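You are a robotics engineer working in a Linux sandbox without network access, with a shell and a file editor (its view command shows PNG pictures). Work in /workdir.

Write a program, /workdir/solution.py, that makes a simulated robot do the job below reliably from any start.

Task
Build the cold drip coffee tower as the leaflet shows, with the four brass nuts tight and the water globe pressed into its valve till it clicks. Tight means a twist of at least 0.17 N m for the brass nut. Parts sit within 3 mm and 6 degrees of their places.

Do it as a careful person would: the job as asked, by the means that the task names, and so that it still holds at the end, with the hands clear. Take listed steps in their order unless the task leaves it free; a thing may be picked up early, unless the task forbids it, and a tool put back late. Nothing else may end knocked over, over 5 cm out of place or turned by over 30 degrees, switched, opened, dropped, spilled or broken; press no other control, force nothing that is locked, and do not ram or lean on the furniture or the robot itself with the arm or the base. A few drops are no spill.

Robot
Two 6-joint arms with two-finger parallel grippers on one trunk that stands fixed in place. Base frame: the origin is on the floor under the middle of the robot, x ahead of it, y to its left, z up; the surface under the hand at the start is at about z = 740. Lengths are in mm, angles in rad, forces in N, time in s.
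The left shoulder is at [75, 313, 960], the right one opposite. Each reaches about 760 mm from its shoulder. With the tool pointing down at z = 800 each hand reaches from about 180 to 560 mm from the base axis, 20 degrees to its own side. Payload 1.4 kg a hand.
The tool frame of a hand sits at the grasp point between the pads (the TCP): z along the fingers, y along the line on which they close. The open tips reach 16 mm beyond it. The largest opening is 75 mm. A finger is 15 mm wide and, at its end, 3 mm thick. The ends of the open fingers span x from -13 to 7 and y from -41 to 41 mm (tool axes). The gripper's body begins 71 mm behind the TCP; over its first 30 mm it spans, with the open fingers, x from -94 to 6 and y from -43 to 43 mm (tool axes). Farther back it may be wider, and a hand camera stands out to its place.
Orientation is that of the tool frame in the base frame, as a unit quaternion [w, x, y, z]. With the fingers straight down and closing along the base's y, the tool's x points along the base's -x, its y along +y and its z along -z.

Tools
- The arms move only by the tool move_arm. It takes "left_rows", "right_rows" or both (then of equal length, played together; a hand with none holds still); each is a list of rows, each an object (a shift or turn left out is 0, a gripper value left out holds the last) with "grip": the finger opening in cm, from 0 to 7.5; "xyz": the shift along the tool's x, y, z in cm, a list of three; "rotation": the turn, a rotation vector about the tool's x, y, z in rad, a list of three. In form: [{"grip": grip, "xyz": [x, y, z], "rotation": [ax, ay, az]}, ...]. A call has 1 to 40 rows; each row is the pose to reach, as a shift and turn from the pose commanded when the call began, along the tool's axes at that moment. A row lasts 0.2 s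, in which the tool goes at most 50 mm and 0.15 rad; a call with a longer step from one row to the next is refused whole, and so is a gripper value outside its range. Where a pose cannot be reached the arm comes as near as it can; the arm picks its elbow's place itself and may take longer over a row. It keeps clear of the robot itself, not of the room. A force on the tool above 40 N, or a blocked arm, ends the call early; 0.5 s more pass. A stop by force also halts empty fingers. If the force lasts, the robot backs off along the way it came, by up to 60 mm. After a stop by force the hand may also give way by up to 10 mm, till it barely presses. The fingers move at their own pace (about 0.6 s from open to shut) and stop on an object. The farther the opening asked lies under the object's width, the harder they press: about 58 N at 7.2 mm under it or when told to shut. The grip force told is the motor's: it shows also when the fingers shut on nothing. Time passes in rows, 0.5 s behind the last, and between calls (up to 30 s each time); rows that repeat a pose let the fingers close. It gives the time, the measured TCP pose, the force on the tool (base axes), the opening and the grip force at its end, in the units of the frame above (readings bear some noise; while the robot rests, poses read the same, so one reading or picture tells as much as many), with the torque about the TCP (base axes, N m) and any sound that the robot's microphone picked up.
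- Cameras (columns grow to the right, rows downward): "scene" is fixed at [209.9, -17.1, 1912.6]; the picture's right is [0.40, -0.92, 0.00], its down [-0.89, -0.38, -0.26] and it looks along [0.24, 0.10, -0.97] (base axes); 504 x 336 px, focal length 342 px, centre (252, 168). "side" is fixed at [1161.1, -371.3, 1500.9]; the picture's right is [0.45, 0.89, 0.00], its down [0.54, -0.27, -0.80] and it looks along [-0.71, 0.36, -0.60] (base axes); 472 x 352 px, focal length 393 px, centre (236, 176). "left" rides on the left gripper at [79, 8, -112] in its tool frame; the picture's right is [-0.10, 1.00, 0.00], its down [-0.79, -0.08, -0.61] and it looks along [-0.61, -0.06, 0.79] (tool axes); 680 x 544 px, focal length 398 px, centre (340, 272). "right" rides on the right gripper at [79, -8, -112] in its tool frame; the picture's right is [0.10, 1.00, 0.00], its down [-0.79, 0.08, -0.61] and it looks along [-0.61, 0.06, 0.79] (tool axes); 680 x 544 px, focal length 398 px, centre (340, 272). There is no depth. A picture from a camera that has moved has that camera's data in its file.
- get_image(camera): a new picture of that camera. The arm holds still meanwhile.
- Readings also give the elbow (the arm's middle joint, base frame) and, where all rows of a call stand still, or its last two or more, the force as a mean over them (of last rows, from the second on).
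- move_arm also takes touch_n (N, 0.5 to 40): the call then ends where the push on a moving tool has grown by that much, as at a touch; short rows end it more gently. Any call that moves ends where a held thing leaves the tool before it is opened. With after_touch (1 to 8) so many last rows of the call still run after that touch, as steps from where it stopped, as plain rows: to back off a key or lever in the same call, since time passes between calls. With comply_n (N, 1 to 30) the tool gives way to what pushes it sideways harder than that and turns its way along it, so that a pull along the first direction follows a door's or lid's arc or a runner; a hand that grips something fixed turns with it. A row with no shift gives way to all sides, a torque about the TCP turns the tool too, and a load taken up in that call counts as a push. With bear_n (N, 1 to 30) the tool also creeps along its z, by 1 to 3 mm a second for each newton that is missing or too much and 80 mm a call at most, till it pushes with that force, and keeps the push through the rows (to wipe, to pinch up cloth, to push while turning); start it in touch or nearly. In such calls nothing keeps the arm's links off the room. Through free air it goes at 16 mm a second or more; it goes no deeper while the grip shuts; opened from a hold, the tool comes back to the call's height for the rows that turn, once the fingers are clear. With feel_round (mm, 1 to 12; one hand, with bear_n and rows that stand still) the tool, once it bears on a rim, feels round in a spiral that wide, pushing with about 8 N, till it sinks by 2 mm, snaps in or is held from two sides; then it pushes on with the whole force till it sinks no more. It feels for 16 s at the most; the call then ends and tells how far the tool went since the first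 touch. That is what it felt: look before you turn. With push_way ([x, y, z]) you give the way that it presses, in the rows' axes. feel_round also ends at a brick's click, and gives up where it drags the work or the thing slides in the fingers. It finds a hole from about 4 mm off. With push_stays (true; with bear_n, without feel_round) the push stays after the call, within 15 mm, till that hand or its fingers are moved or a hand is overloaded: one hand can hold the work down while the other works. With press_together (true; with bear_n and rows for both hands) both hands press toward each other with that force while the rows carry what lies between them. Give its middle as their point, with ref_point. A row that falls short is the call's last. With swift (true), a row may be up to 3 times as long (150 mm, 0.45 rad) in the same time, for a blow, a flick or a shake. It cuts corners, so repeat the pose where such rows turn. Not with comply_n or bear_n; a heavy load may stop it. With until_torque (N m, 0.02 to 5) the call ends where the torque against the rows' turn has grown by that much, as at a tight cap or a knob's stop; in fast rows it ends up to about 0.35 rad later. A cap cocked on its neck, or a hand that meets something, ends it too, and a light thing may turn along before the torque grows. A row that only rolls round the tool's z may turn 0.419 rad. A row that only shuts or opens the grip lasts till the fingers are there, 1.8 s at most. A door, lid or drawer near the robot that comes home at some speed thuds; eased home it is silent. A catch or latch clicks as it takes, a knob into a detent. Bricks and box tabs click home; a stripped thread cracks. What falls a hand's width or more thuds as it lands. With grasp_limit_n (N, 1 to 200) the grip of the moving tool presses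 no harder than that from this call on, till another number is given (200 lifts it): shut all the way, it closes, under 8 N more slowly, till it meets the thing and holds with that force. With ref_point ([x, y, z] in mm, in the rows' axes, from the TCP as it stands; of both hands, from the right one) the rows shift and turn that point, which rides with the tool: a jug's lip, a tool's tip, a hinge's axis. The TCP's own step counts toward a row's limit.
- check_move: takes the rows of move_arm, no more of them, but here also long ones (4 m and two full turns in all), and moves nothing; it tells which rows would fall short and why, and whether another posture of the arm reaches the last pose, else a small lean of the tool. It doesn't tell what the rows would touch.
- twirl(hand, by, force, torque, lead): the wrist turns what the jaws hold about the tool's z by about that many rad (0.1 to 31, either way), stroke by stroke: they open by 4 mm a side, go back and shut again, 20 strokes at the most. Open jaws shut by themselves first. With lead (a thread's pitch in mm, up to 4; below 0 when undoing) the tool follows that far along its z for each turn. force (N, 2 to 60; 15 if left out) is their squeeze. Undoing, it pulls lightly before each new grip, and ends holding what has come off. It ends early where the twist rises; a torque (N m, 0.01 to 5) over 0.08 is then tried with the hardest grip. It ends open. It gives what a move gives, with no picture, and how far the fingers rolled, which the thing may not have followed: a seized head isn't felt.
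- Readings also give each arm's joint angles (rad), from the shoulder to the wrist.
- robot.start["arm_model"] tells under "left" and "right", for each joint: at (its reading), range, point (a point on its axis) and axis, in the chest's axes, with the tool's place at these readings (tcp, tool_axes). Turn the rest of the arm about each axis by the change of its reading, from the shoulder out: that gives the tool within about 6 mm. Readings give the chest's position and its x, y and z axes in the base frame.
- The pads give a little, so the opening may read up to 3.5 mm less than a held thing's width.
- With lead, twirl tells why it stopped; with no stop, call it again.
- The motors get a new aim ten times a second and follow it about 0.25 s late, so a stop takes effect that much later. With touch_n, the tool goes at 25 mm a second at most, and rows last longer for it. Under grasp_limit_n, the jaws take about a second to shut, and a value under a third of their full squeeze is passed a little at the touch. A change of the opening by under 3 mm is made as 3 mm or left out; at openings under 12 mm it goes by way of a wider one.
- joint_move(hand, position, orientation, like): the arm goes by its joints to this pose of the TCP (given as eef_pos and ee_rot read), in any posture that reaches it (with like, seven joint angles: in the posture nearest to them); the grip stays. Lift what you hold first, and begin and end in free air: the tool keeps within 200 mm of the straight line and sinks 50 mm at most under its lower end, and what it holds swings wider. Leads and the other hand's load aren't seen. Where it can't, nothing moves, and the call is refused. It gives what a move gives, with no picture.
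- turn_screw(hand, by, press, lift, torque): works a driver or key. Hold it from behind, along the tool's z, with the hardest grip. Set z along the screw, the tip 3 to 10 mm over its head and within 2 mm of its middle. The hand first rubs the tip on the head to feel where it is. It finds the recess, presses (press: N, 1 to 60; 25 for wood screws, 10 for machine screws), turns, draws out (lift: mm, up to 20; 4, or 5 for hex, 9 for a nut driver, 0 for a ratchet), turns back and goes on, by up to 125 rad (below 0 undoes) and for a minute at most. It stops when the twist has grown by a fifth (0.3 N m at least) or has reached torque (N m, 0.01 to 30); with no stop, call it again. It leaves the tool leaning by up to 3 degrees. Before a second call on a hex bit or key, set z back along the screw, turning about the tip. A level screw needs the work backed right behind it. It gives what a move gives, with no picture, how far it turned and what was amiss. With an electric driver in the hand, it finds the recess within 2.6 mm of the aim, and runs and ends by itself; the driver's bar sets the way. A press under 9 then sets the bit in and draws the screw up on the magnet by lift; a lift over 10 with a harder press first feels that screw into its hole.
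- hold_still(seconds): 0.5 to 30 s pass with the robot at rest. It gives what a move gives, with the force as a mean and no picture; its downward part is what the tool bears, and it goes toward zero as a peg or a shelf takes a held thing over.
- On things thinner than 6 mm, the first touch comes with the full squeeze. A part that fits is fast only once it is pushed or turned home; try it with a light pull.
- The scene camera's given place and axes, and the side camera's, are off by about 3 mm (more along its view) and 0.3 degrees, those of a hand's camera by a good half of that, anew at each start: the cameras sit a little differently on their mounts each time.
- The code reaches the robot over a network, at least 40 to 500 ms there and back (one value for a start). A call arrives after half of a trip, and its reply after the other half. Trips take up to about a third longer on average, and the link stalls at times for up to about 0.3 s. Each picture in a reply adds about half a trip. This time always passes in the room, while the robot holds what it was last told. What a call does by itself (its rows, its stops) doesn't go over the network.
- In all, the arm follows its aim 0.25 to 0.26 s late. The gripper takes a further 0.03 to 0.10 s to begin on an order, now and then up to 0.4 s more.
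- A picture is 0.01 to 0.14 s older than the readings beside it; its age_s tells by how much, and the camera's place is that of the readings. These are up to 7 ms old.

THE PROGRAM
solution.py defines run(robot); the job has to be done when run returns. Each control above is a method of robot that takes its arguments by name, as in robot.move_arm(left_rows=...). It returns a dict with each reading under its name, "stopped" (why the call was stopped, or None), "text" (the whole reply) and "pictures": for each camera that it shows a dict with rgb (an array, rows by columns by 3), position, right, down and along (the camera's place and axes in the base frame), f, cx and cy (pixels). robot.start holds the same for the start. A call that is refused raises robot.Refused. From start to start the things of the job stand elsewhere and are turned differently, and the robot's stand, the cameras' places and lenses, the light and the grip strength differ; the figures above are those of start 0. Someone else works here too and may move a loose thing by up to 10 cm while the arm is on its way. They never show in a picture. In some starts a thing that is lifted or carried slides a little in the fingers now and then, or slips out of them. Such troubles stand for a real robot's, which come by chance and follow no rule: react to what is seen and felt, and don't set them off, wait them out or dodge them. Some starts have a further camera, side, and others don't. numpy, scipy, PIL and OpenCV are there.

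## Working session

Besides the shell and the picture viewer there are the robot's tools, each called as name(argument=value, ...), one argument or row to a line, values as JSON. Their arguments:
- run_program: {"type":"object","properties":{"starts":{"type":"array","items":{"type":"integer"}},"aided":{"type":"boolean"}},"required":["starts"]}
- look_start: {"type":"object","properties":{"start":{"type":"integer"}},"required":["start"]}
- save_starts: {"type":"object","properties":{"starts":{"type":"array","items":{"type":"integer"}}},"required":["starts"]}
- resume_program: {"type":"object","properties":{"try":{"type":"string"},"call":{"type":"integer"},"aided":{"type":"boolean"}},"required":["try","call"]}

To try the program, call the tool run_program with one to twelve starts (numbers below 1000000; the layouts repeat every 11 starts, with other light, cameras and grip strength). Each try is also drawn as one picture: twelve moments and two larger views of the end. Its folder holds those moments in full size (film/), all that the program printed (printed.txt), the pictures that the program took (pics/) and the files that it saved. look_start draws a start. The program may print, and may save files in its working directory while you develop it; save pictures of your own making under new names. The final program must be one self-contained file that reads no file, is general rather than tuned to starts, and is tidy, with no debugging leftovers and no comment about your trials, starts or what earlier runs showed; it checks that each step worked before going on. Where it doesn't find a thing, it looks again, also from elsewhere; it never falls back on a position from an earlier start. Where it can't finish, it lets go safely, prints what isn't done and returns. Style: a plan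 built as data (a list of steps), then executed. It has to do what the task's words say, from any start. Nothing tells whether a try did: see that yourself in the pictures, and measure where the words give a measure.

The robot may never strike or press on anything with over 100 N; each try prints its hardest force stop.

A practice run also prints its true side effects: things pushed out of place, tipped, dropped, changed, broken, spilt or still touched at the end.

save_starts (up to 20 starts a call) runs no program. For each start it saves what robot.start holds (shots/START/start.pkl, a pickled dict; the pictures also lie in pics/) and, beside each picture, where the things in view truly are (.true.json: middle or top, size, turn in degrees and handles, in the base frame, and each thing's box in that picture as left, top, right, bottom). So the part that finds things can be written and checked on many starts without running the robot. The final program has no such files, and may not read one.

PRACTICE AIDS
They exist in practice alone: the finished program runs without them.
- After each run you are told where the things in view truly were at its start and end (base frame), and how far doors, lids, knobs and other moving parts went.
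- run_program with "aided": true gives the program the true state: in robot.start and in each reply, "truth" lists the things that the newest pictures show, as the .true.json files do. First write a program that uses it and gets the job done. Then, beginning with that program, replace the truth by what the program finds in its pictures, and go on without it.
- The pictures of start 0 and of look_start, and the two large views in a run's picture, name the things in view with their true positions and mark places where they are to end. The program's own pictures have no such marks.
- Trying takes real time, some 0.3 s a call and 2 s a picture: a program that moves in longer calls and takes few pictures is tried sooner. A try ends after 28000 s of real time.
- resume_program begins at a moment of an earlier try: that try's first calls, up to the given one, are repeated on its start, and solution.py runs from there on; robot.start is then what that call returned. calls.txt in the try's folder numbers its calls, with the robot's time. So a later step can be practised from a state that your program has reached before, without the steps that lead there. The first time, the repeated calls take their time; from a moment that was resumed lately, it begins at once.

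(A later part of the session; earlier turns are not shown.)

View /workdir/v/a.png

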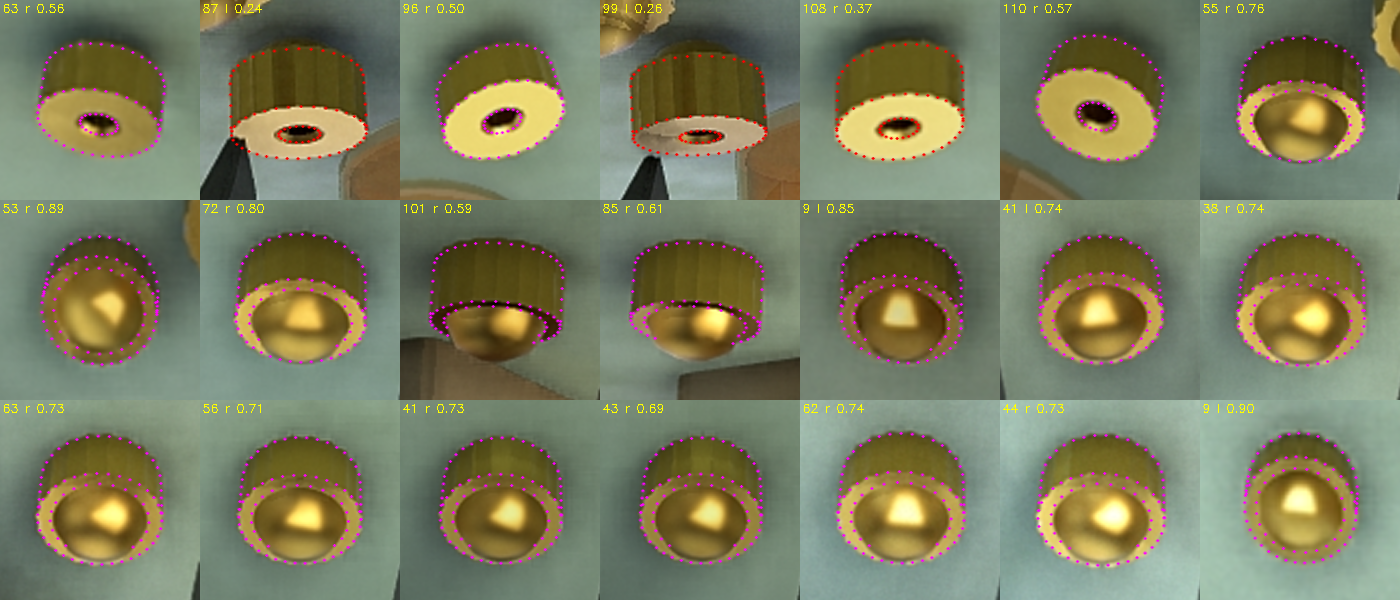

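```bash
cd /workdir; ls; wc -l src/*.py; cat src/a_geom.py src/b_shape.py src/c_parts.py
```

```text
dev
pics
runs
shots
solution.py
src
start0
v
  159 src/a_geom.py
  128 src/b_shape.py
  167 src/c_parts.py
  214 src/d_view.py
  164 src/e_world.py
  247 src/f_arm.py
  104 src/g_room.py
  145 src/h_find.py
  238 src/i_hand.py
  143 src/j_base.py
   93 src/k_nuts.py
   58 src/z_plan.py
 1860 total
"""Builds the cold drip coffee tower.

Every part is known by its shape and is tracked by its edges in the pictures. One Kalman filter
holds the places of the parts together with the errors of the arms and cameras, so each look
also calibrates the hand that took it. PLAN, at the end of the file, lists the leaflet's steps.
Lengths are in mm and angles in rad; a pose is a 4 x 4 matrix.
"""
import contextlib
import functools
import itertools
from collections import Counter
from dataclasses import dataclass

import cv2
import numpy as np
from scipy.spatial import ConvexHull
from scipy.spatial.distance import cdist
from scipy.spatial.transform import Rotation

TABLE = 740.0
UP = np.array([0.0, 0.0, 1.0])


class Trouble(Exception):
    """A step did not come out as it should."""


# ---------------------------------------------------------------------------------- geometry

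def rx(a):
    c, s = np.cos(a), np.sin(a)
    return np.array([[1, 0, 0], [0, c, -s], [0, s, c]])


def ry(a):
    c, s = np.cos(a), np.sin(a)
    return np.array([[c, 0, s], [0, 1, 0], [-s, 0, c]])


def rz(a):
    c, s = np.cos(a), np.sin(a)
    return np.array([[c, -s, 0], [s, c, 0], [0, 0, 1]])


def pose(R, p):
    T = np.zeros((4, 4))
    T[:3, :3], T[:3, 3], T[3, 3] = R, p, 1
    return T


def at(x, y, z, yaw=0.0):
    return pose(rz(yaw), (x, y, z))


def inv(T):
    return pose(T[:3, :3].T, -T[:3, :3].T @ T[:3, 3])


def exp(x):
    """The pose of a shift and a rotation vector."""
    return pose(cv2.Rodrigues(np.array(x[3:], float))[0], x[:3])


def log(T):
    return np.r_[T[:3, 3], Rotation.from_matrix(T[:3, :3]).as_rotvec()]


def adjoint(T):
    """Carries a small shift and turn from the frame T into the frame that T is given in."""
    R, p = T[:3, :3], T[:3, 3]
    return np.block([[R, np.cross(p, R.T).T], [np.zeros((3, 3)), R]])


def apply(T, points):
    return np.asarray(points) @ T[:3, :3].T + T[:3, 3]


def shifted(T, by):
    return pose(T[:3, :3], T[:3, 3] + by)


def unit(v):
    return v / np.maximum(np.linalg.norm(v, axis=-1, keepdims=True), 1e-9)


def wrap(a, period=2 * np.pi):
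    return (a + period / 2) % period - period / 2


def yaw_of(T):
    return np.arctan2(T[1, 0] - T[0, 1], T[0, 0] + T[1, 1])


def lean_of(T):
    return np.arccos(np.clip(T[2, 2], -1, 1))


def hand_pose(point, heading, tilt):
    """A hand with level jaws whose fingers lean from straight down towards the heading."""
    return pose(rz(heading) @ ry(np.pi - tilt), point)


# -------------------------------------------------------------------------------- kinematics

SIDE = {"left": -1.0, "right": 1.0}
JOINT_LOW = np.array([-2.583, -1.536, 0.035, -1.536, 0.035, -2.059])
JOINT_HIGH = np.array([3.019, 2.059, 3.054, 1.536, 3.107, 2.059])
UPPER_ARM, FOREARM, WRIST, HAND = 264.0, np.array([-60.0, 0, 245]), 74.0, np.array([44.0, 0, 166.3])


def shoulder(side):
    return np.array([60.0, -300 * SIDE[side], 960.0])


def frames(side, q):
    """The frames of the six links, each at its joint, and of the tool."""
    s, out = SIDE[side], []
    R, p = np.eye(3), shoulder(side)
    for step, turn in (((0, 0, 0), rz(s * q[0])), ((20, 0, 0), ry(q[1])), ((0, 0, UPPER_ARM), ry(q[2])),
                       (FOREARM, ry(q[3])), ((0, 0, WRIST), rx(s * (q[4] - np.pi / 2))),
                       ((0, 0, 0), rz(s * q[5])), (HAND, np.eye(3))):
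        p, R = p + R @ step, R @ turn
        out.append(pose(R, p))
    return out


def forward(side, q):
    return frames(side, q)[-1]


def axes(side, F):
    """The directions of the joints' axes, given the links' frames."""
    s = SIDE[side]
    return np.array([s * F[0][:3, 2], F[1][:3, 1], F[2][:3, 1], F[3][:3, 1], s * F[4][:3, 0], s * F[5][:3, 2]])


def screws(side, q):
    """How the tool moves with each joint, as columns of shift (at the origin) and turn."""
    F = frames(side, q)
    return np.c_[np.cross([T[:3, 3] for T in F[:6]], axes(side, F)), axes(side, F)].T


def inverse(side, T):
    """The joints for a tool pose, and the room (rad) that they leave to their limits and to full stretch."""
    s, fore = SIDE[side], np.linalg.norm(FOREARM)
    wrist = T[:3, 3] - T[:3, :3] @ HAND - shoulder(side)
    swing = np.arctan2(wrist[1], wrist[0])
    M = rz(-swing) @ T[:3, :3]
    pitch = wrap(np.arctan2(M[0, 2], M[2, 2]) - 2.1) + 2.1
    out, up = np.hypot(wrist[0], wrist[1]) - 20 - WRIST * np.sin(pitch), wrist[2] - WRIST * np.cos(pitch)
    cosine = (out ** 2 + up ** 2 - UPPER_ARM ** 2 - fore ** 2) / (2 * UPPER_ARM * fore)
    bend = np.arccos(np.clip(cosine, -1, 1))
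    q2 = np.arctan2(out, up) - np.arctan2(fore * np.sin(bend), UPPER_ARM + fore * np.cos(bend))
    q3 = bend + np.arctan2(-FOREARM[0], FOREARM[2])
    q = np.array([s * swing, q2, q3, pitch - q2 - q3, np.pi / 2 - s * np.arcsin(np.clip(M[1, 2], -1, 1)),
                  s * np.arctan2(M[1, 0], M[1, 1])])
    return q, min(np.min(q - JOINT_LOW), np.min(JOINT_HIGH - q), 1.2 * (0.99 - cosine))


# ------------------------------------------------------------------------------------ shapes

def circle(r, z, n=36):
    a = np.arange(n) * 2 * np.pi / n
    return np.c_[r * np.cos(a), r * np.sin(a), np.full(n, float(z))]


def rectangle(a, b, z, r=0.0):
    """The corners of an a by b rectangle at height z, rounded with radius r."""
    return np.array([[sx * (a / 2 - r) + r * np.cos(t + k * np.pi / 2), sy * (b / 2 - r) + r * np.sin(t + k * np.pi / 2), z]
                     for k, (sx, sy) in enumerate(((1, 1), (-1, 1), (-1, -1), (1, -1)))
                     for t in (np.linspace(0, np.pi / 2, 5) if r else [0])])


def fence(a, b, z=0.0):
    """Points all along the sides of an a by b rectangle."""
    corners = rectangle(a, b, z)
    return np.vstack([np.linspace(p, q, 5)[1:] for p, q in zip(corners, np.roll(corners, 1, 0))])


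def square(a, z):
    return rectangle(a, a, z)


def lathe(*profile, n=36):
    """The corners of a turned part whose profile is given as radius, height, radius, height ..."""
    return np.vstack([circle(r, z, n) for r, z in zip(profile[::2], profile[1::2])])


def box(x, y, z):
    return np.array(list(itertools.product(x, y, z)), float)


class Solid:
    """A convex lump: its faces as planes, a ball around it, and points spread over its skin."""

    def __init__(self, corners, opaque=True):
        self.hull, self.opaque = ConvexHull(corners), opaque
        planes = self.hull.equations
        self.planes = planes[np.unique(np.round(planes, 3), axis=0, return_index=True)[1]]
        self.middle = (corners.min(0) + corners.max(0)) / 2
        self.radius = np.linalg.norm(corners - self.middle, axis=1).max()

    def skin(self, spacing):
        points = [self.hull.points[self.hull.vertices]]
        for corners in self.hull.points[self.hull.simplices]:
            n = int(np.linalg.norm(corners - np.roll(corners, 1, 0), axis=1).max() / spacing * 2) + 1
            points.append(np.array([(i, j, n - i - j) for i in range(n + 1) for j in range(n + 1 - i)]) @ corners / n)
        points = np.vstack(points)
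        return points[np.unique(np.round(points / spacing), axis=0, return_index=True)[1]]

    def distance(self, points):
        """A lower bound of each point's distance; negative inside."""
        return (points @ self.planes[:, :3].T + self.planes[:, 3]).max(-1)

    def hides(self, eye, points):
        towards = (points - eye) @ self.planes[:, :3].T
        t = -(self.planes[:, :3] @ eye + self.planes[:, 3] + 0.5) / np.where(np.abs(towards) < 1e-9, 1e-9, towards)
        return np.where(towards < 0, t, 0).max(1) < np.where(towards >= 0, t, 1).min(1)


class Shape:
    """Convex solids, and samples along the edges that a camera can find.

    A sample is a point, its edge's direction, the normals of the two faces that meet there, and
    whether the edge is a crease, which shows also where it is not part of the outline. Warmth is
    the least logarithm of red over blue that the shape shows beside its edges.
    """

    def __init__(self, warmth=-9.0, step=3.0, spacing=9.0):
        self.step, self.spacing, self.edges, self.solids, self._skin = step, spacing, np.zeros((0, 13)), [], None
        self.warmth, self.paints, self.period = warmth, [], 0.0

    def edge(self, a, b, first=UP, second=UP, crease=True):
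        n = max(1, round(np.linalg.norm(b - a) / self.step))
        samples = [np.r_[a + (b - a) * (i + 0.5) / n, unit(b - a), first, second, crease] for i in range(n)]
        self.edges = np.vstack([self.edges] + samples)
        return self

    def rim(self, loop, facing=UP):
        """A closed edge that is seen from one side; from all sides if it faces nowhere."""
        for a, b in zip(loop, np.roll(loop, -1, 0)):
            self.edge(a, b, facing, facing)
        return self

    def lump(self, *loops, opaque=True):
        """A solid whose edges are not looked for."""
        self.solids.append(Solid(np.vstack(loops), opaque))
        return self

    def outline(self, *loops, creases=True, where=lambda a, b: True):
        hull = ConvexHull(np.vstack(loops))
        normals = hull.equations[:, :3]
        for i, corners in enumerate(hull.simplices):
            for k, j in enumerate(hull.neighbors[i]):
                a, b = hull.points[np.delete(corners, k)]
                if j > i and normals[i] @ normals[j] < 0.99999 and where(a, b):
                    self.edge(a, b, normals[i], normals[j], creases and normals[i] @ normals[j] < 0.8)
        return self

    def solid(self, *loops, opaque=True, **options):
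        return self.lump(*loops, opaque=opaque).outline(*loops, **options)

    def paint(self, colour, *points):
        """Level points at which a colour shows from above."""
        self.paints.append((colour, np.vstack(points)))
        return self

    def repeats(self, period):
        """The turn after which the shape looks the same; it is 0 for a round one."""
        self.period = period
        return self

    def skin(self):
        if self._skin is None:
            self._skin = np.vstack([solid.skin(self.spacing) for solid in self.solids])
        return self._skin

    def lying(self, lean):
        """The pose in which the shape lies on the ground over the origin, tipped by an angle."""
        points = self.skin() @ ry(lean).T
        return pose(ry(lean), (-(points[:, 0].min() + points[:, 0].max()) / 2, 0, -points[:, 2].min()))


def upright_edges(a, b):
    return abs(a[2] - b[2]) > 0.1


# ------------------------------------------------------------------------------------- parts
# A part's origin is the middle of the face on which it rests.

CORNERS = [np.array([x, y, 0.0]) for x in (70, -70) for y in (45, -45)]
SLOTS = (75, 25, -25, -75)
WOODEN, BRAZEN = 0.17, 0.45

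# Mean and spread of the logarithms of brightness, red over green and blue over green, against the table's.
COLOURS = {"table": ((-0.08, 0.0, 0.0), (0.22, 0.04, 0.04)), "stone": ((-0.4, 0.08, 0.18), (0.25, 0.05, 0.05)),
           "brown": ((-0.5, 0.39, -0.1), (0.35, 0.06, 0.07)), "wood": ((-0.05, 0.25, -0.17), (0.22, 0.05, 0.08)),
           "brass": ((-0.3, 0.33, -0.8), (0.5, 0.13, 0.27)), "amber": ((-0.45, 0.22, -0.27), (0.22, 0.07, 0.13)),
           "white": ((0.45, 0.11, 0.11), (0.15, 0.05, 0.05)), "glass": ((0.07, 0.02, 0.11), (0.15, 0.04, 0.035))}


def base_shape():
    shape = Shape().solid(rectangle(174, 124, 0, 5.75), rectangle(174, 124, 24, 5.75))
    shape.outline(lathe(45.15, 24, 45.15, 30.25)).rim(circle(40.05, 24))
    for corner in CORNERS:
        shape.rim(square(11.1, 23.5) + corner)
    return shape.paint("stone", fence(160, 110, 24), circle(25, 24, 6)).paint("table", fence(200, 150)).repeats(np.pi)


def shelf_shape():
    shape = Shape(WOODEN).solid(rectangle(170, 120, 0, 6), rectangle(170, 120, 12, 6)).rim(circle(22.1, 12))
    for corner in CORNERS:
        shape.rim(square(14.75, 12) + corner)
    shape.paint("brown", fence(160, 110, 12), circle(32, 12, 8)).paint("table", circle(10, 0, 6))
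    return shape.paint("table", fence(186, 136)).repeats(np.pi)


def dark_pillar_shape():
    shape = Shape(WOODEN).solid(square(20, 0), square(20, 120))
    shape.solid(square(11, 120), square(11, 143), square(6.5, 146))
    return shape.solid(square(11, 0), square(11, -11), square(6.5, -14)).repeats(np.pi / 2)


def pale_pillar_shape():
    shape = Shape(WOODEN).solid(square(20, 0), square(20, 110))
    return shape.solid(square(11, 110), square(11, 118)).solid(lathe(3, 118, 3, 132, n=12)).repeats(np.pi / 2)


def pillar_rack_shape():
    shape = Shape(WOODEN).solid(rectangle(190, 90, 0, 6), rectangle(190, 90, 19, 6))
    shape.paint("wood", fence(180, 80, 19)).paint("table", fence(224, 124)).paint("wood", box(SLOTS, (25,), (115,)))
    return shape.paint("brown", box(SLOTS, (-25,), (100,))).paint("brown", box(SLOTS, (-25,), (140,))).repeats(2 * np.pi)


def glass_rack_shape():
    shape = Shape(WOODEN).solid(rectangle(244, 72, 0, 6), rectangle(244, 72, 40, 6))
    shape.paint("wood", box((-114, -45, -25, 25), (-29, 29), (40,))).paint("brass", circle(19, 46, 8))
    return shape.paint("glass", circle(35, 78, 12) + (82, 0, 0)).paint("table", fence(280, 110)).repeats(2 * np.pi)


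def vessel(body, neck, top, creases, opaque):
    """A turned glass body with a straight neck of that radius up to its top."""
    shape = Shape().solid(lathe(*body), creases=creases, opaque=opaque)
    return shape.solid(lathe(neck, body[-1], neck, top), creases=False, opaque=False, where=upright_edges).rim(circle(neck, top), 0 * UP)


def carafe_shape():
    shape = vessel((37.8, 0, 39, 1.2, 39, 44.2, 23, 67), 23, 90.3, creases=False, opaque=True)
    return shape.paint("amber", circle(31, 40, 12), circle(12, 40, 4)).paint("table", circle(54, 35, 12))


def globe_shape():
    shape = vessel((13.2, 0, 39, 19.5, 39, 51, 26, 68.5), 26, 84.5, creases=True, opaque=False)
    return shape.lump(lathe(12, 0, 12, -18), opaque=False)


def cup_shape():
    shape = Shape().solid(lathe(27.25, 0, 27.25, 62.3), creases=False, opaque=False, where=upright_edges)
    shape.rim(circle(27.25, 62.3), 0 * UP).solid(lathe(27.5, 44.3, 27.5, 56.3))
    return shape.lump(lathe(19, 0, 19, -10, 4, -30), opaque=False)


def filter_shape():
    shape = Shape().solid(lathe(24, 0, 24, 4)).solid(lathe(2.5, 4, 2.5, 62, n=12)).solid(lathe(7.1, 62, 7.1, 74, 5.1, 76, n=16))
    return shape.paint("white", circle(16, 4, 12)).paint("table", circle(32, 0, 12))


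def valve_shape():
    shape = Shape().solid(lathe(25, 0, 25, 4)).solid(lathe(17, 4, 17, 22)).lump(lathe(19, 0, 19, -10, 4, -28))
    return shape.solid(apply(pose(ry(np.pi / 2), (0, 0, 13.7)), lathe(4.7, 24.3, 4.7, 29.2, n=16))).repeats(2 * np.pi)


def lid_shape():
    shape = Shape(WOODEN).solid(lathe(28.2, 8, 28.2, 12.5)).solid(lathe(8, 12.5, 8, 30.2, 6, 32.2, n=20)).solid(lathe(20.5, 0, 20.5, 8))
    return shape.paint("brown", circle(21, 12, 12)).paint("brass", circle(3, 26, 4)).paint("table", circle(38, 6, 12))


def nut_shape():
    shape = Shape(BRAZEN, step=2.0).solid(lathe(11.9, 0, 11.9, 10.4)).lump(lathe(9.2, 10.4, 7.3, 14, 3, 16.5))
    shape.rim(circle(9.5, 10.4, 24)).rim(circle(3.7, 0, 20), -UP)
    return shape.paint("brass", circle(7, 9, 8)).paint("table", circle(22, 4, 12))


@dataclass
class Kind:
    """What is known of a kind of part.

    A grip is a point of the part, the point of the tool that goes there, and the hand's heading in
    the part's frame; width is the part's width there and play the room left beside each finger.
    Entry is how far above its seat the part first meets what takes it, and push the force that
    seats it; one that snaps in needs far more. Least is the share of its edges that a picture must show.
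    """
    shape: Shape
    weight: float = 0.0
    width: float = 0.0
    grips: tuple = ()
    tilts: tuple = (16, 23, 30, 37, 44, 51)
    play: float = 9.0
    entry: float = 0.0
    push: float = 2.0
    landmark: bool = False
    least: float = 0.45
    snaps: bool = False


TIPS, PADS = np.array([2.0, 0, 12]), np.array([-2.0, 0, 3])
STEEP = (23, 30, 37, 44, 51, 58, 65, 72, 80, 88)

KINDS = {
    "base": Kind(base_shape(), landmark=True),
    "pillar rack": Kind(pillar_rack_shape(), landmark=True),
    "glass rack": Kind(glass_rack_shape(), landmark=True),
    "carafe": Kind(carafe_shape(), 1.2, 46, [((0, 0, 77), TIPS, 0)], entry=6.3, least=0.4),
    "dark pillar": Kind(dark_pillar_shape(), 0.35, 20, [((0, 0, z), PADS, 0) for z in (95, 108)], STEEP, 6.5, 14, 4, True),
    "pale pillar": Kind(pale_pillar_shape(), 0.3, 20, [((0, 0, z), PADS, 0) for z in (84, 97)], STEEP, 6.5, 14, 4, True),
    "shelf": Kind(shelf_shape(), 1.6, 40, [((0, y, 8), TIPS, 0) for y in (-40, 40)], entry=26, push=3, landmark=True),
    "cup": Kind(cup_shape(), 0.7, 55, [((0, 0, 50), PADS, 0)], STEEP, entry=30),
    "filter": Kind(filter_shape(), 0.3, 14, [((0, 0, 68), TIPS, 0)], entry=58, push=1),
    "nut": Kind(nut_shape(), 0.4, 24, [((0, 0, 7.7), TIPS, 0)], play=7, entry=3.4),
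    "valve": Kind(valve_shape(), 1.5, 46, [((6, 0, 13), TIPS, a) for a in (np.pi / 2, -np.pi / 2)], STEEP, 4.5, 28),
    "globe": Kind(globe_shape(), 1.5, 52, [((0, 0, 78), PADS, 0)], STEEP[3:], entry=18, least=0.38, snaps=True),
    "lid": Kind(lid_shape(), 0.4, 16, [((0, 0, 22), TIPS, 0)], (40, 44, 48, 52, 56), entry=8),
}


def finger_shape(s):
    """A finger of the shut hand in the tool frame; s is the sign of its side."""
    def cut(z, back, thick):
        return box((back, 4), (0, s * thick), (z,))
    shape = Shape().lump(cut(16.5, -4, 2.5), cut(-8, -19, 9))
    return shape.lump(cut(-8, -19, 9), cut(-44, -51, 23), cut(-58, -68, 27)).lump(cut(-56, -72, 27), cut(-68, -92, 27))


def palm_shape(side):
    shape = Shape(spacing=14.0).lump(box((-94, 6), (-43, 43), (-62, -84))).lump(box((-92, -70), (-15, 15), (-84, -112)))
    shape.lump(apply(mount(side), box((-13, 13), (-13, 13), (-25, -1))), opaque=False)
    return shape.lump(lathe(29, -84, 29, -190, n=12) + (-44, 0, 0)).lump(box((70, -20), (-10, 10), (-116, -126)), opaque=False)


def wrist_shape():
    return Shape(spacing=24.0).lump(box((-105, 35), (-36, 36), (40, 106))).lump(box((-36, 36), (-45, 45), (-36, 40)))


def link_shape(start, end):
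    return Shape(spacing=30.0).lump(box((-38, 38), (-42, 42), (-36, 36)) + start, box((-34, 34), (-40, 40), (0,)) + end)


def mount(side):
    """Where a hand's camera sits in the tool frame."""
    s = SIDE[side]
    R = np.array([[0.098 * s, 0.995, 0], [-0.787, 0.077 * s, -0.612], [-0.609, 0.06 * s, 0.791]]).T
    return pose(Rotation.from_matrix(R).as_matrix(), (79, -7.6 * s, -112))
```

```bash
cd /workdir; cat src/d_view.py src/e_world.py
```

```text
# ---------------------------------------------------------------------------------- pictures

class View:
    """One picture. Poses called X give a shape in the frame of the camera that took it."""

    def __init__(self, picture, earlier=None):
        self.rgb, self.f = picture["rgb"], picture["f"]
        axes_given = np.array([picture["right"], picture["down"], picture["along"]]).T
        self.place = pose(Rotation.from_matrix(axes_given).as_matrix(), picture["position"])
        self.centre = np.array([picture["cx"], picture["cy"]]) - 0.5
        self.size = np.array(self.rgb.shape[1::-1])
        self.image = cv2.GaussianBlur(16 * np.sqrt(self.rgb.astype(np.float32) + 8), (0, 0), 0.7)
        gx, gy = cv2.Sobel(self.image, -1, 1, 0) / 8, cv2.Sobel(self.image, -1, 0, 1) / 8
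        xx, yy, xy = (gx * gx).sum(2), (gy * gy).sum(2), (gx * gy).sum(2)
        self.grain = np.dstack([xx - yy, 2 * xy]) / (xx + yy + 9)[..., None]
        self._blurred, self._tints = {}, {}
        self.cast = earlier.cast if earlier else self.table_tone() @ (0, 1, -1)

    def tone(self):
        """The logarithms of brightness, red over green and blue over green."""
        tone = np.log(self.rgb.astype(np.float32) + 4)
        return np.dstack([tone.mean(2), tone[..., 0] - tone[..., 1], tone[..., 2] - tone[..., 1]])

    def table_tone(self):
        table = apply(inv(self.place), box(np.arange(330, 800, 10), np.arange(-550, 550, 10), (TABLE,)))
        table = self.project(table[(table[:, 2] > 20) & self.inside(self.project(table))])
        table = self.colours(table, self.tone) if len(table) else np.zeros((1, 3))
        return np.median(table[table[:, 1] <= np.percentile(table[:, 1], 40)], 0)

    def tint(self, warmth):
        """For each pixel, how surely (0 to 1) something of at least this warmth of colour is right beside it."""
        if warmth not in self._tints:
            warmest = cv2.dilate(2 * np.log(self.image[..., 0] / self.image[..., 2]), np.ones((5, 5), np.uint8))
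            self._tints[warmth] = np.clip((warmest - float(self.cast) - warmth) / 0.15 + 0.5, 0, 1)
        return self._tints[warmth]

    def project(self, points):
        return points[..., :2] / np.maximum(points[..., 2:], 1) * self.f + self.centre

    def inside(self, pixels, border=3):
        return ((pixels > border) & (pixels < self.size - 1 - border)).all(-1)

    def visible(self, shape, X, screens=()):
        """The shape's edge samples that are in sight. Screens are solids with their poses."""
        eye = inv(X)[:3, 3]
        edges = shape.edges
        first, second = (np.sum((edges[:, :3] - eye) * edges[:, k:k + 3], 1) < 1e-9 for k in (6, 9))
        edges = edges[(first ^ second) | ((edges[:, 12] > 0) & (first | second))]
        points = apply(X, edges[:, :3])
        keep = (points[:, 2] > 20) & self.inside(self.project(points))
        edges, points = edges[keep], points[keep]
        for solid, Y in [(solid, X) for solid in shape.solids if solid.opaque] + list(screens):
            rays, middle = unit(points), apply(Y, solid.middle)
            near = middle @ middle - (rays @ middle) ** 2 < solid.radius ** 2
            if near.any():
                back = inv(Y)
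                near[near] = solid.hides(back[:3, 3], apply(back, points[near]))
                edges, points = edges[~near], points[~near]
        return edges

    def trace(self, edges, X):
        """The pixels of edge samples and the directions across them."""
        points = apply(X, edges[:, :3])
        pixels = self.project(points)
        along = self.project(points + 0.1 * edges[:, 3:6] @ X[:3, :3].T) - pixels
        return pixels, unit(along[:, ::-1] * (1, -1))

    def slopes(self, points, directions, X):
        """How far the shape's points move along these picture directions with a shift and turn of X."""
        P = apply(X, points)
        G = (np.c_[directions, -np.sum(directions * P[:, :2], 1) / P[:, 2]] * self.f / P[:, 2:]) @ X[:3, :3]
        return np.c_[G, np.cross(points, G)]

    def scan(self, edges, X, reach, blur, warmth):
        """How well the edges suit the picture at every shift within reach."""
        if (reach, blur, warmth) not in self._blurred:
            grain = cv2.GaussianBlur(self.grain * self.tint(warmth)[..., None], (0, 0), blur) * blur ** 0.5
            self._blurred[reach, blur, warmth] = [np.pad(grain[..., k], reach) for k in (0, 1)]
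        straight, slant = self._blurred[reach, blur, warmth]
        total = np.zeros((2 * reach + 1, 2 * reach + 1), np.float32)
        pixels, across = self.trace(edges, X)
        for (u, v), (a, b), weight in zip(np.round(pixels).astype(int), across.tolist(), votes(edges).tolist()):
            window = np.s_[v:v + 2 * reach + 1, u:u + 2 * reach + 1]
            total += straight[window] * (weight * (a * a - b * b)) + slant[window] * (weight * 2 * a * b)
        return total

    def colours(self, pixels, image=None):
        pixels = np.atleast_2d(pixels).astype(np.float32)
        grid = pixels if pixels.ndim == 3 else pixels[None]
        out = cv2.remap(self.image if image is None else image, grid[..., 0], grid[..., 1], cv2.INTER_LINEAR,
                        borderMode=cv2.BORDER_REPLICATE)
        return out if pixels.ndim == 3 else out[0]

    def match(self, pixels, across, reach, warmth):
        """For each sample, the way to the likeliest edge across it, and that edge's strength (0 to 1)."""
        steps = np.arange(-reach - 1, reach + 1.1, 0.5)
        line = pixels[:, None] + across[:, None] * steps[:, None]
        along = (across[:, ::-1] * (1, -1))[:, None]
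        profile = sum(self.colours(line + k * along) for k in (-1.2, 0, 1.2)) / 3
        slope = np.linalg.norm(profile[:, 2:] - profile[:, :-2], axis=2)
        before, here, after, steps = slope[:, :-2], slope[:, 1:-1], slope[:, 2:], steps[2:-2]
        tint = self.colours(line[:, 2:-2], self.tint(warmth))
        merit = np.where((here >= before) & (here > after), tint * here / (here + 6), 0) * np.exp(-0.8 * (steps / reach) ** 2)
        best = np.arange(len(pixels)), merit.argmax(1)
        before, here, after = before[best], here[best], after[best]
        way = steps[best[1]] + 0.25 * (before - after) / np.minimum(before - 2 * here + after, -1e-6)
        found = merit[best] > 0
        return np.where(found, way, 0), np.where(found, tint[best] * here ** 2 / (here ** 2 + 9), 0)

    def refine(self, shape, X, expected, spread, screens, reaches):
        """Fits X to the edges, held back by the covariance of the expected pose."""
        prior = np.linalg.inv(spread)
        for reach in reaches:
            edges = self.visible(shape, X, screens)
            if len(edges) < MIN_SAMPLES:
                return None
            pixels, across = self.trace(edges, X)
            way, strength = self.match(pixels, across, reach, shape.warmth)
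            found = pixels + across * way[:, None]
            for _ in range(4):
                miss = np.sum((found - self.project(apply(X, edges[:, :3]))) * across, 1)
                J = self.slopes(edges[:, :3], across, X)
                weight = strength / (1 + (miss / (0.35 * reach)) ** 2) ** 2
                info, pull = J.T @ (J * weight[:, None]), J.T @ (weight * miss)
                step = np.linalg.solve(info + prior, pull - prior @ log(inv(expected) @ X))
                X = X @ exp(step)
        offset = log(inv(expected) @ X)
        return Fit(X, float(votes(edges) @ (strength * np.exp(-miss ** 2))), edges[:, :3], info,
                   pull + info @ (offset - step), float(offset @ prior @ offset))

    def search(self, shape, expected, spread, screens):
        """The best fit of a shape around its expected pose, as far out as the covariance allows."""
        edges = self.visible(shape, expected, screens)
        seen = edges if len(edges) >= MIN_SAMPLES else shape.edges
        middle, root = seen[:, :3].mean(0), np.linalg.cholesky(spread)
        if apply(expected, middle)[2] < 20:
            return None
        G = self.slopes(np.array([middle, middle]), np.eye(2), expected)
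        across = self.trace(seen, expected)[1]
        warp = np.sqrt(np.mean(np.sum(((self.slopes(seen[:, :3], across, expected) - across @ G) @ root) ** 2, 1)))
        shift = G @ spread @ G.T + 0.25 * np.eye(2)
        drift = np.sqrt(np.linalg.eigvalsh(shift)[1])
        reach, blur = int(np.clip(3.5 * drift + 2, 5, 30)), 1.0 if warp < 1.5 else 2.0
        grid = np.stack(np.meshgrid(*[np.arange(-reach, reach + 1)] * 2), -1)
        gain = spread @ G.T @ np.linalg.inv(shift)
        rng, starts = np.random.default_rng(0), []
        for k in range(int(np.clip(2 * warp ** 2 + (drift / 5) ** 2, 1, 160))):
            x = root @ rng.normal(size=6) * min(k, 1)
            X = expected @ exp(x)
            sample = self.visible(shape, X, screens)
            if len(sample) < max(MIN_SAMPLES, 0.4 * len(edges)):
                continue
            shifts = grid + G @ x
            merit = self.scan(sample[::len(sample) // 200 + 1], X, reach, blur, shape.warmth)
            merit = merit - 0.004 * np.sum(shifts @ np.linalg.inv(shift) * shifts, -1)
            way = grid[np.unravel_index(merit.argmax(), merit.shape)]
            slope = self.slopes(np.array([middle, middle]), np.eye(2), X)
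            starts.append((merit.max(), X @ exp(gain @ np.linalg.solve(slope @ gain, way))))
        starts = [X for _, X in sorted(starts, key=lambda start: -start[0])[:4]]
        fits = [self.refine(shape, X, expected, spread, screens, (6, 4, 3, 2, 2) if warp > 1 else (3, 2, 2))
                for X in starts]
        return max(filter(None, fits), key=lambda fit: fit.score - 0.004 * fit.surprise, default=None)

    def colour_map(self, colour, camera, xs, ys, z):
        """How much the picture looks like a colour at a level grid of points in the room."""
        mean, sigma = COLOURS[colour]
        likeness = 1 / (1 + (np.sum(((self.tone - self.table_tone() - mean) / sigma) ** 2, 2) / 7) ** 2)
        grid = apply(inv(camera), np.stack(np.meshgrid(xs, ys, z, indexing="ij"), -1)[:, :, 0])
        pixels = self.project(grid)
        return self.colours(pixels, likeness.astype(np.float32)) * (self.inside(pixels) & (grid[..., 2] > 20))

    def table_edge(self, camera):
        """The x of the table's near edge."""
        xs = np.arange(150, 550, 2.0)
        green = self.colour_map("table", camera, xs, np.arange(-200, 200, 5.0), TABLE).mean(1)
        return xs[np.argmin(np.cumsum(green - 0.35))]

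    def sweep(self, shape, camera, middle, reach, cell=2.5):
        """Poses on the table, within reach of the middle, at which a shape's colours show: the best first."""
        rim = int(max(np.linalg.norm(points[:, :2], axis=1).max() for _, points in shape.paints) / cell) + 2
        xs, ys = (m + cell * np.arange(-int(r / cell) - rim, int(r / cell) + rim + 1) for m, r in zip(middle, reach))
        layers = [self.colour_map(colour, camera, xs, ys, TABLE + points[0, 2]) for colour, points in shape.paints]
        n, m = len(xs) - 2 * rim, len(ys) - 2 * rim
        best, turns = np.zeros((n, m)), np.zeros((n, m))
        for yaw in np.arange(0, shape.period + 1e-3, np.pi / 36):
            merit = 1.0
            for layer, (_, points) in zip(layers, shape.paints):
                cells = np.round((points @ rz(yaw).T)[:, :2] / cell).astype(int) + rim
                merit = merit * sum(layer[i:i + n, j:j + m] for i, j in cells) / len(cells)
            turns[merit > best] = yaw
            best = np.maximum(best, merit)
        peaks = np.argwhere((best == cv2.dilate(best, np.ones((11, 11)))) & (best > 0.3 ** len(layers)))
        return sorted(((best[i, j] ** (1 / len(layers)), at(xs[i + rim], ys[j + rim], TABLE, turns[i, j])) for i, j in peaks),
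                      key=lambda found: -found[0])


MIN_SAMPLES = 14


def votes(edges):
    """The samples' shares in a score. Edges of each direction count alike, so long ones can't outvote a part's ends."""
    group = np.abs(edges[:, 3:6]).argmax(1)
    weights = 1 / (np.bincount(group)[group] + 12)
    return weights / weights.sum()


class Fit:
    """A shape found in a picture: its pose, the share of its edges that matched, and what that tells."""

    def __init__(self, X, score, points, info, pull, surprise):
        self.X, self.score, self.points, self.info, self.pull, self.surprise = X, score, points, info, pull, surprise


# -------------------------------------------------------------------- what is where: the filter

class Belief:
    """An error-state Kalman filter over everything whose pose is uncertain."""

    def __init__(self):
        self.P, self.members = np.zeros((0, 0)), []

    def enrol(self, member, sigma):
        n = len(self.P)
        self.P = np.pad(self.P, (0, len(sigma)))
        self.members.append(member)
        span = slice(n, n + len(sigma))
        self.loosen(span, np.diag(sigma))
        return span

    def forget(self, span):
        self.P[span, :] = self.P[:, span] = 0

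    def loosen(self, span, root):
        self.P[span, span] += root @ root.T

    def update(self, H, info, pull, floor):
        """Takes in a measurement of H x given in information form; floor is its least covariance."""
        spread = H @ self.P @ H.T + floor
        gain = self.P @ H.T @ np.linalg.inv(np.eye(len(H)) + info @ spread)
        change = gain @ pull
        self.P = self.P - gain @ info @ H @ self.P
        self.P = (self.P + self.P.T) / 2
        for member in self.members:
            member.correct(change[member.span])


class Body:
    """A rigid thing, posed in the frame of what carries it (None: the room)."""

    def __init__(self, belief, name, shape, carrier, T, sigma):
        self.belief, self.name, self.shape, self.carrier, self.T = belief, name, shape, carrier, T
        self.span = belief.enrol(self, sigma)

    def pose(self):
        return self.carrier.pose() @ self.T if self.carrier else self.T

    def jacobian(self):
        H = self.carrier.jacobian() if self.carrier else np.zeros((6, len(self.belief.P)))
        H[:, self.span] += adjoint(self.pose())
        return H

    def correct(self, change):
        self.T = self.T @ exp(change)

    def put(self, carrier, T, sigma, frame=np.eye(4)):
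        """Hands the body to a carrier. Sigma is meant in a frame that is given in the body's own."""
        self.carrier, self.T = carrier, T
        self.belief.forget(self.span)
        self.loosen(sigma, frame)

    def loosen(self, sigma, frame=np.eye(4)):
        self.belief.loosen(self.span, adjoint(frame) * sigma)

    def turn_about(self, W):
        """Takes another pose in the room that looks the same."""
        change, P = inv(self.pose()) @ W, self.belief.P
        self.T, A = self.T @ change, adjoint(inv(change))
        P[self.span, :] = A @ P[self.span, :]
        P[:, self.span] = P[:, self.span] @ A.T

    def missed(self):
        """Puts the body's place in doubt, and returns the trouble to raise."""
        self.doubted = True
        return Trouble(f"the {self.name} is not where it should be")

    def rides_on(self, other):
        return self is other or (isinstance(self.carrier, Body) and self.carrier.rides_on(other)) or self.carrier is other


class ArmModel:
    """Where an arm truly is for its readings: joint offsets, play, sag, and the seat of its shoulder."""

    OFFSET = np.array([0.015, 0.015, 0.02, 0.06, 0.04, 0.025])
    PLAY = np.array([0.0015, 0.0015, 0.002, 0.003, 0.003, 0.004])
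    SAG = np.array([0.0, 0.006, 0.008, 0.012, 0.012, 0.0])
    SEAT = np.array([14.0, 10.0, 8.0, 0.006, 0.006, 0.001])

    def __init__(self, belief, side):
        self.belief, self.side, self.errors = belief, side, np.zeros(24)
        self.span = belief.enrol(self, np.r_[self.OFFSET, self.PLAY, self.SAG, self.SEAT])
        self.q = None

    def correct(self, change):
        self.errors += change

    def moved_to(self, q):
        """New readings; what was learnt about the play fades with the way that the joints have gone."""
        if self.q is not None:
            keep = np.exp(-np.abs(q - self.q) / 0.25 - np.linalg.norm(q - self.q) / 0.8)
            play, P = slice(self.span.start + 6, self.span.start + 12), self.belief.P
            self.errors[6:12] *= keep
            P[play, :] *= keep[:, None]
            P[:, play] *= keep
            self.belief.loosen(play, np.diag(self.PLAY * np.sqrt(1 - keep ** 2)))
        self.q = q

    def levers(self, q):
        """The lever of the hand's weight about each joint, in units of 300 mm."""
        F = frames(self.side, q)
        hand, (x, y, _) = apply(F[6], -0.5 * HAND), axes(self.side, F).T
        dx, dy, _ = np.array([hand - T[:3, 3] for T in F[:6]]).T
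        return (y * dx - x * dy) / 300

    def joint_errors(self, q):
        return self.errors[:6] + self.errors[6:12] + self.errors[12:18] * self.levers(q)

    def seat(self):
        T = pose(np.eye(3), shoulder(self.side))
        return T @ exp(self.errors[18:]) @ inv(T)

    def frames(self, q=None):
        q = self.q if q is None else q
        seat = self.seat()
        return [seat @ T for T in frames(self.side, q + self.joint_errors(q))]

    def pose(self, q=None):
        return self.frames(q)[-1]

    def jacobian(self):
        S = adjoint(self.seat()) @ screws(self.side, self.q + self.joint_errors(self.q))
        H = np.zeros((6, len(self.belief.P)))
        H[:, self.span] = np.c_[S, S, S * self.levers(self.q), adjoint(self.seat() @ pose(np.eye(3), shoulder(self.side)))]
        return H

    def solve(self, T):
        """The readings at which the tool is truly at T, and the room that is left there."""
        q, room = inverse(self.side, inv(self.seat()) @ T)
        reading = q - self.joint_errors(q)
        return reading, min(room, inverse(self.side, forward(self.side, reading))[1])


def report(*what):
    pass


def note(*what):
    pass


def observe(view, camera, body, screens, surprise):
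    """Looks for a body in a view and, if it is found, lets the filter learn from it."""
    belief, W = body.belief, body.pose()
    expected = inv(camera.pose()) @ W
    H = adjoint(inv(W)) @ (body.jacobian() - camera.jacobian())
    floor = np.diag(np.square([0.12, 0.12, 0.12, 0.001, 0.001, 0.001]))
    fit = view.search(body.shape, expected, H @ belief.P @ H.T + floor, screens)
    report(view, camera, body, fit, screens)
    if fit is None or fit.score < body.kind.least or fit.surprise > surprise:
        return None
    middle = fit.points.mean(0)
    ray, size = middle - inv(fit.X)[:3, 3], np.sqrt(np.linalg.eigvalsh(np.cov(fit.points.T))[1])
    depth = np.r_[ray * np.linalg.norm(ray) / view.f * 0.15 / size, 0, 0, 0]
    share = min(1.0, 60 / len(fit.points))
    belief.update(H, fit.info * share, fit.pull * share, floor + np.outer(depth, depth))
    return fit
```

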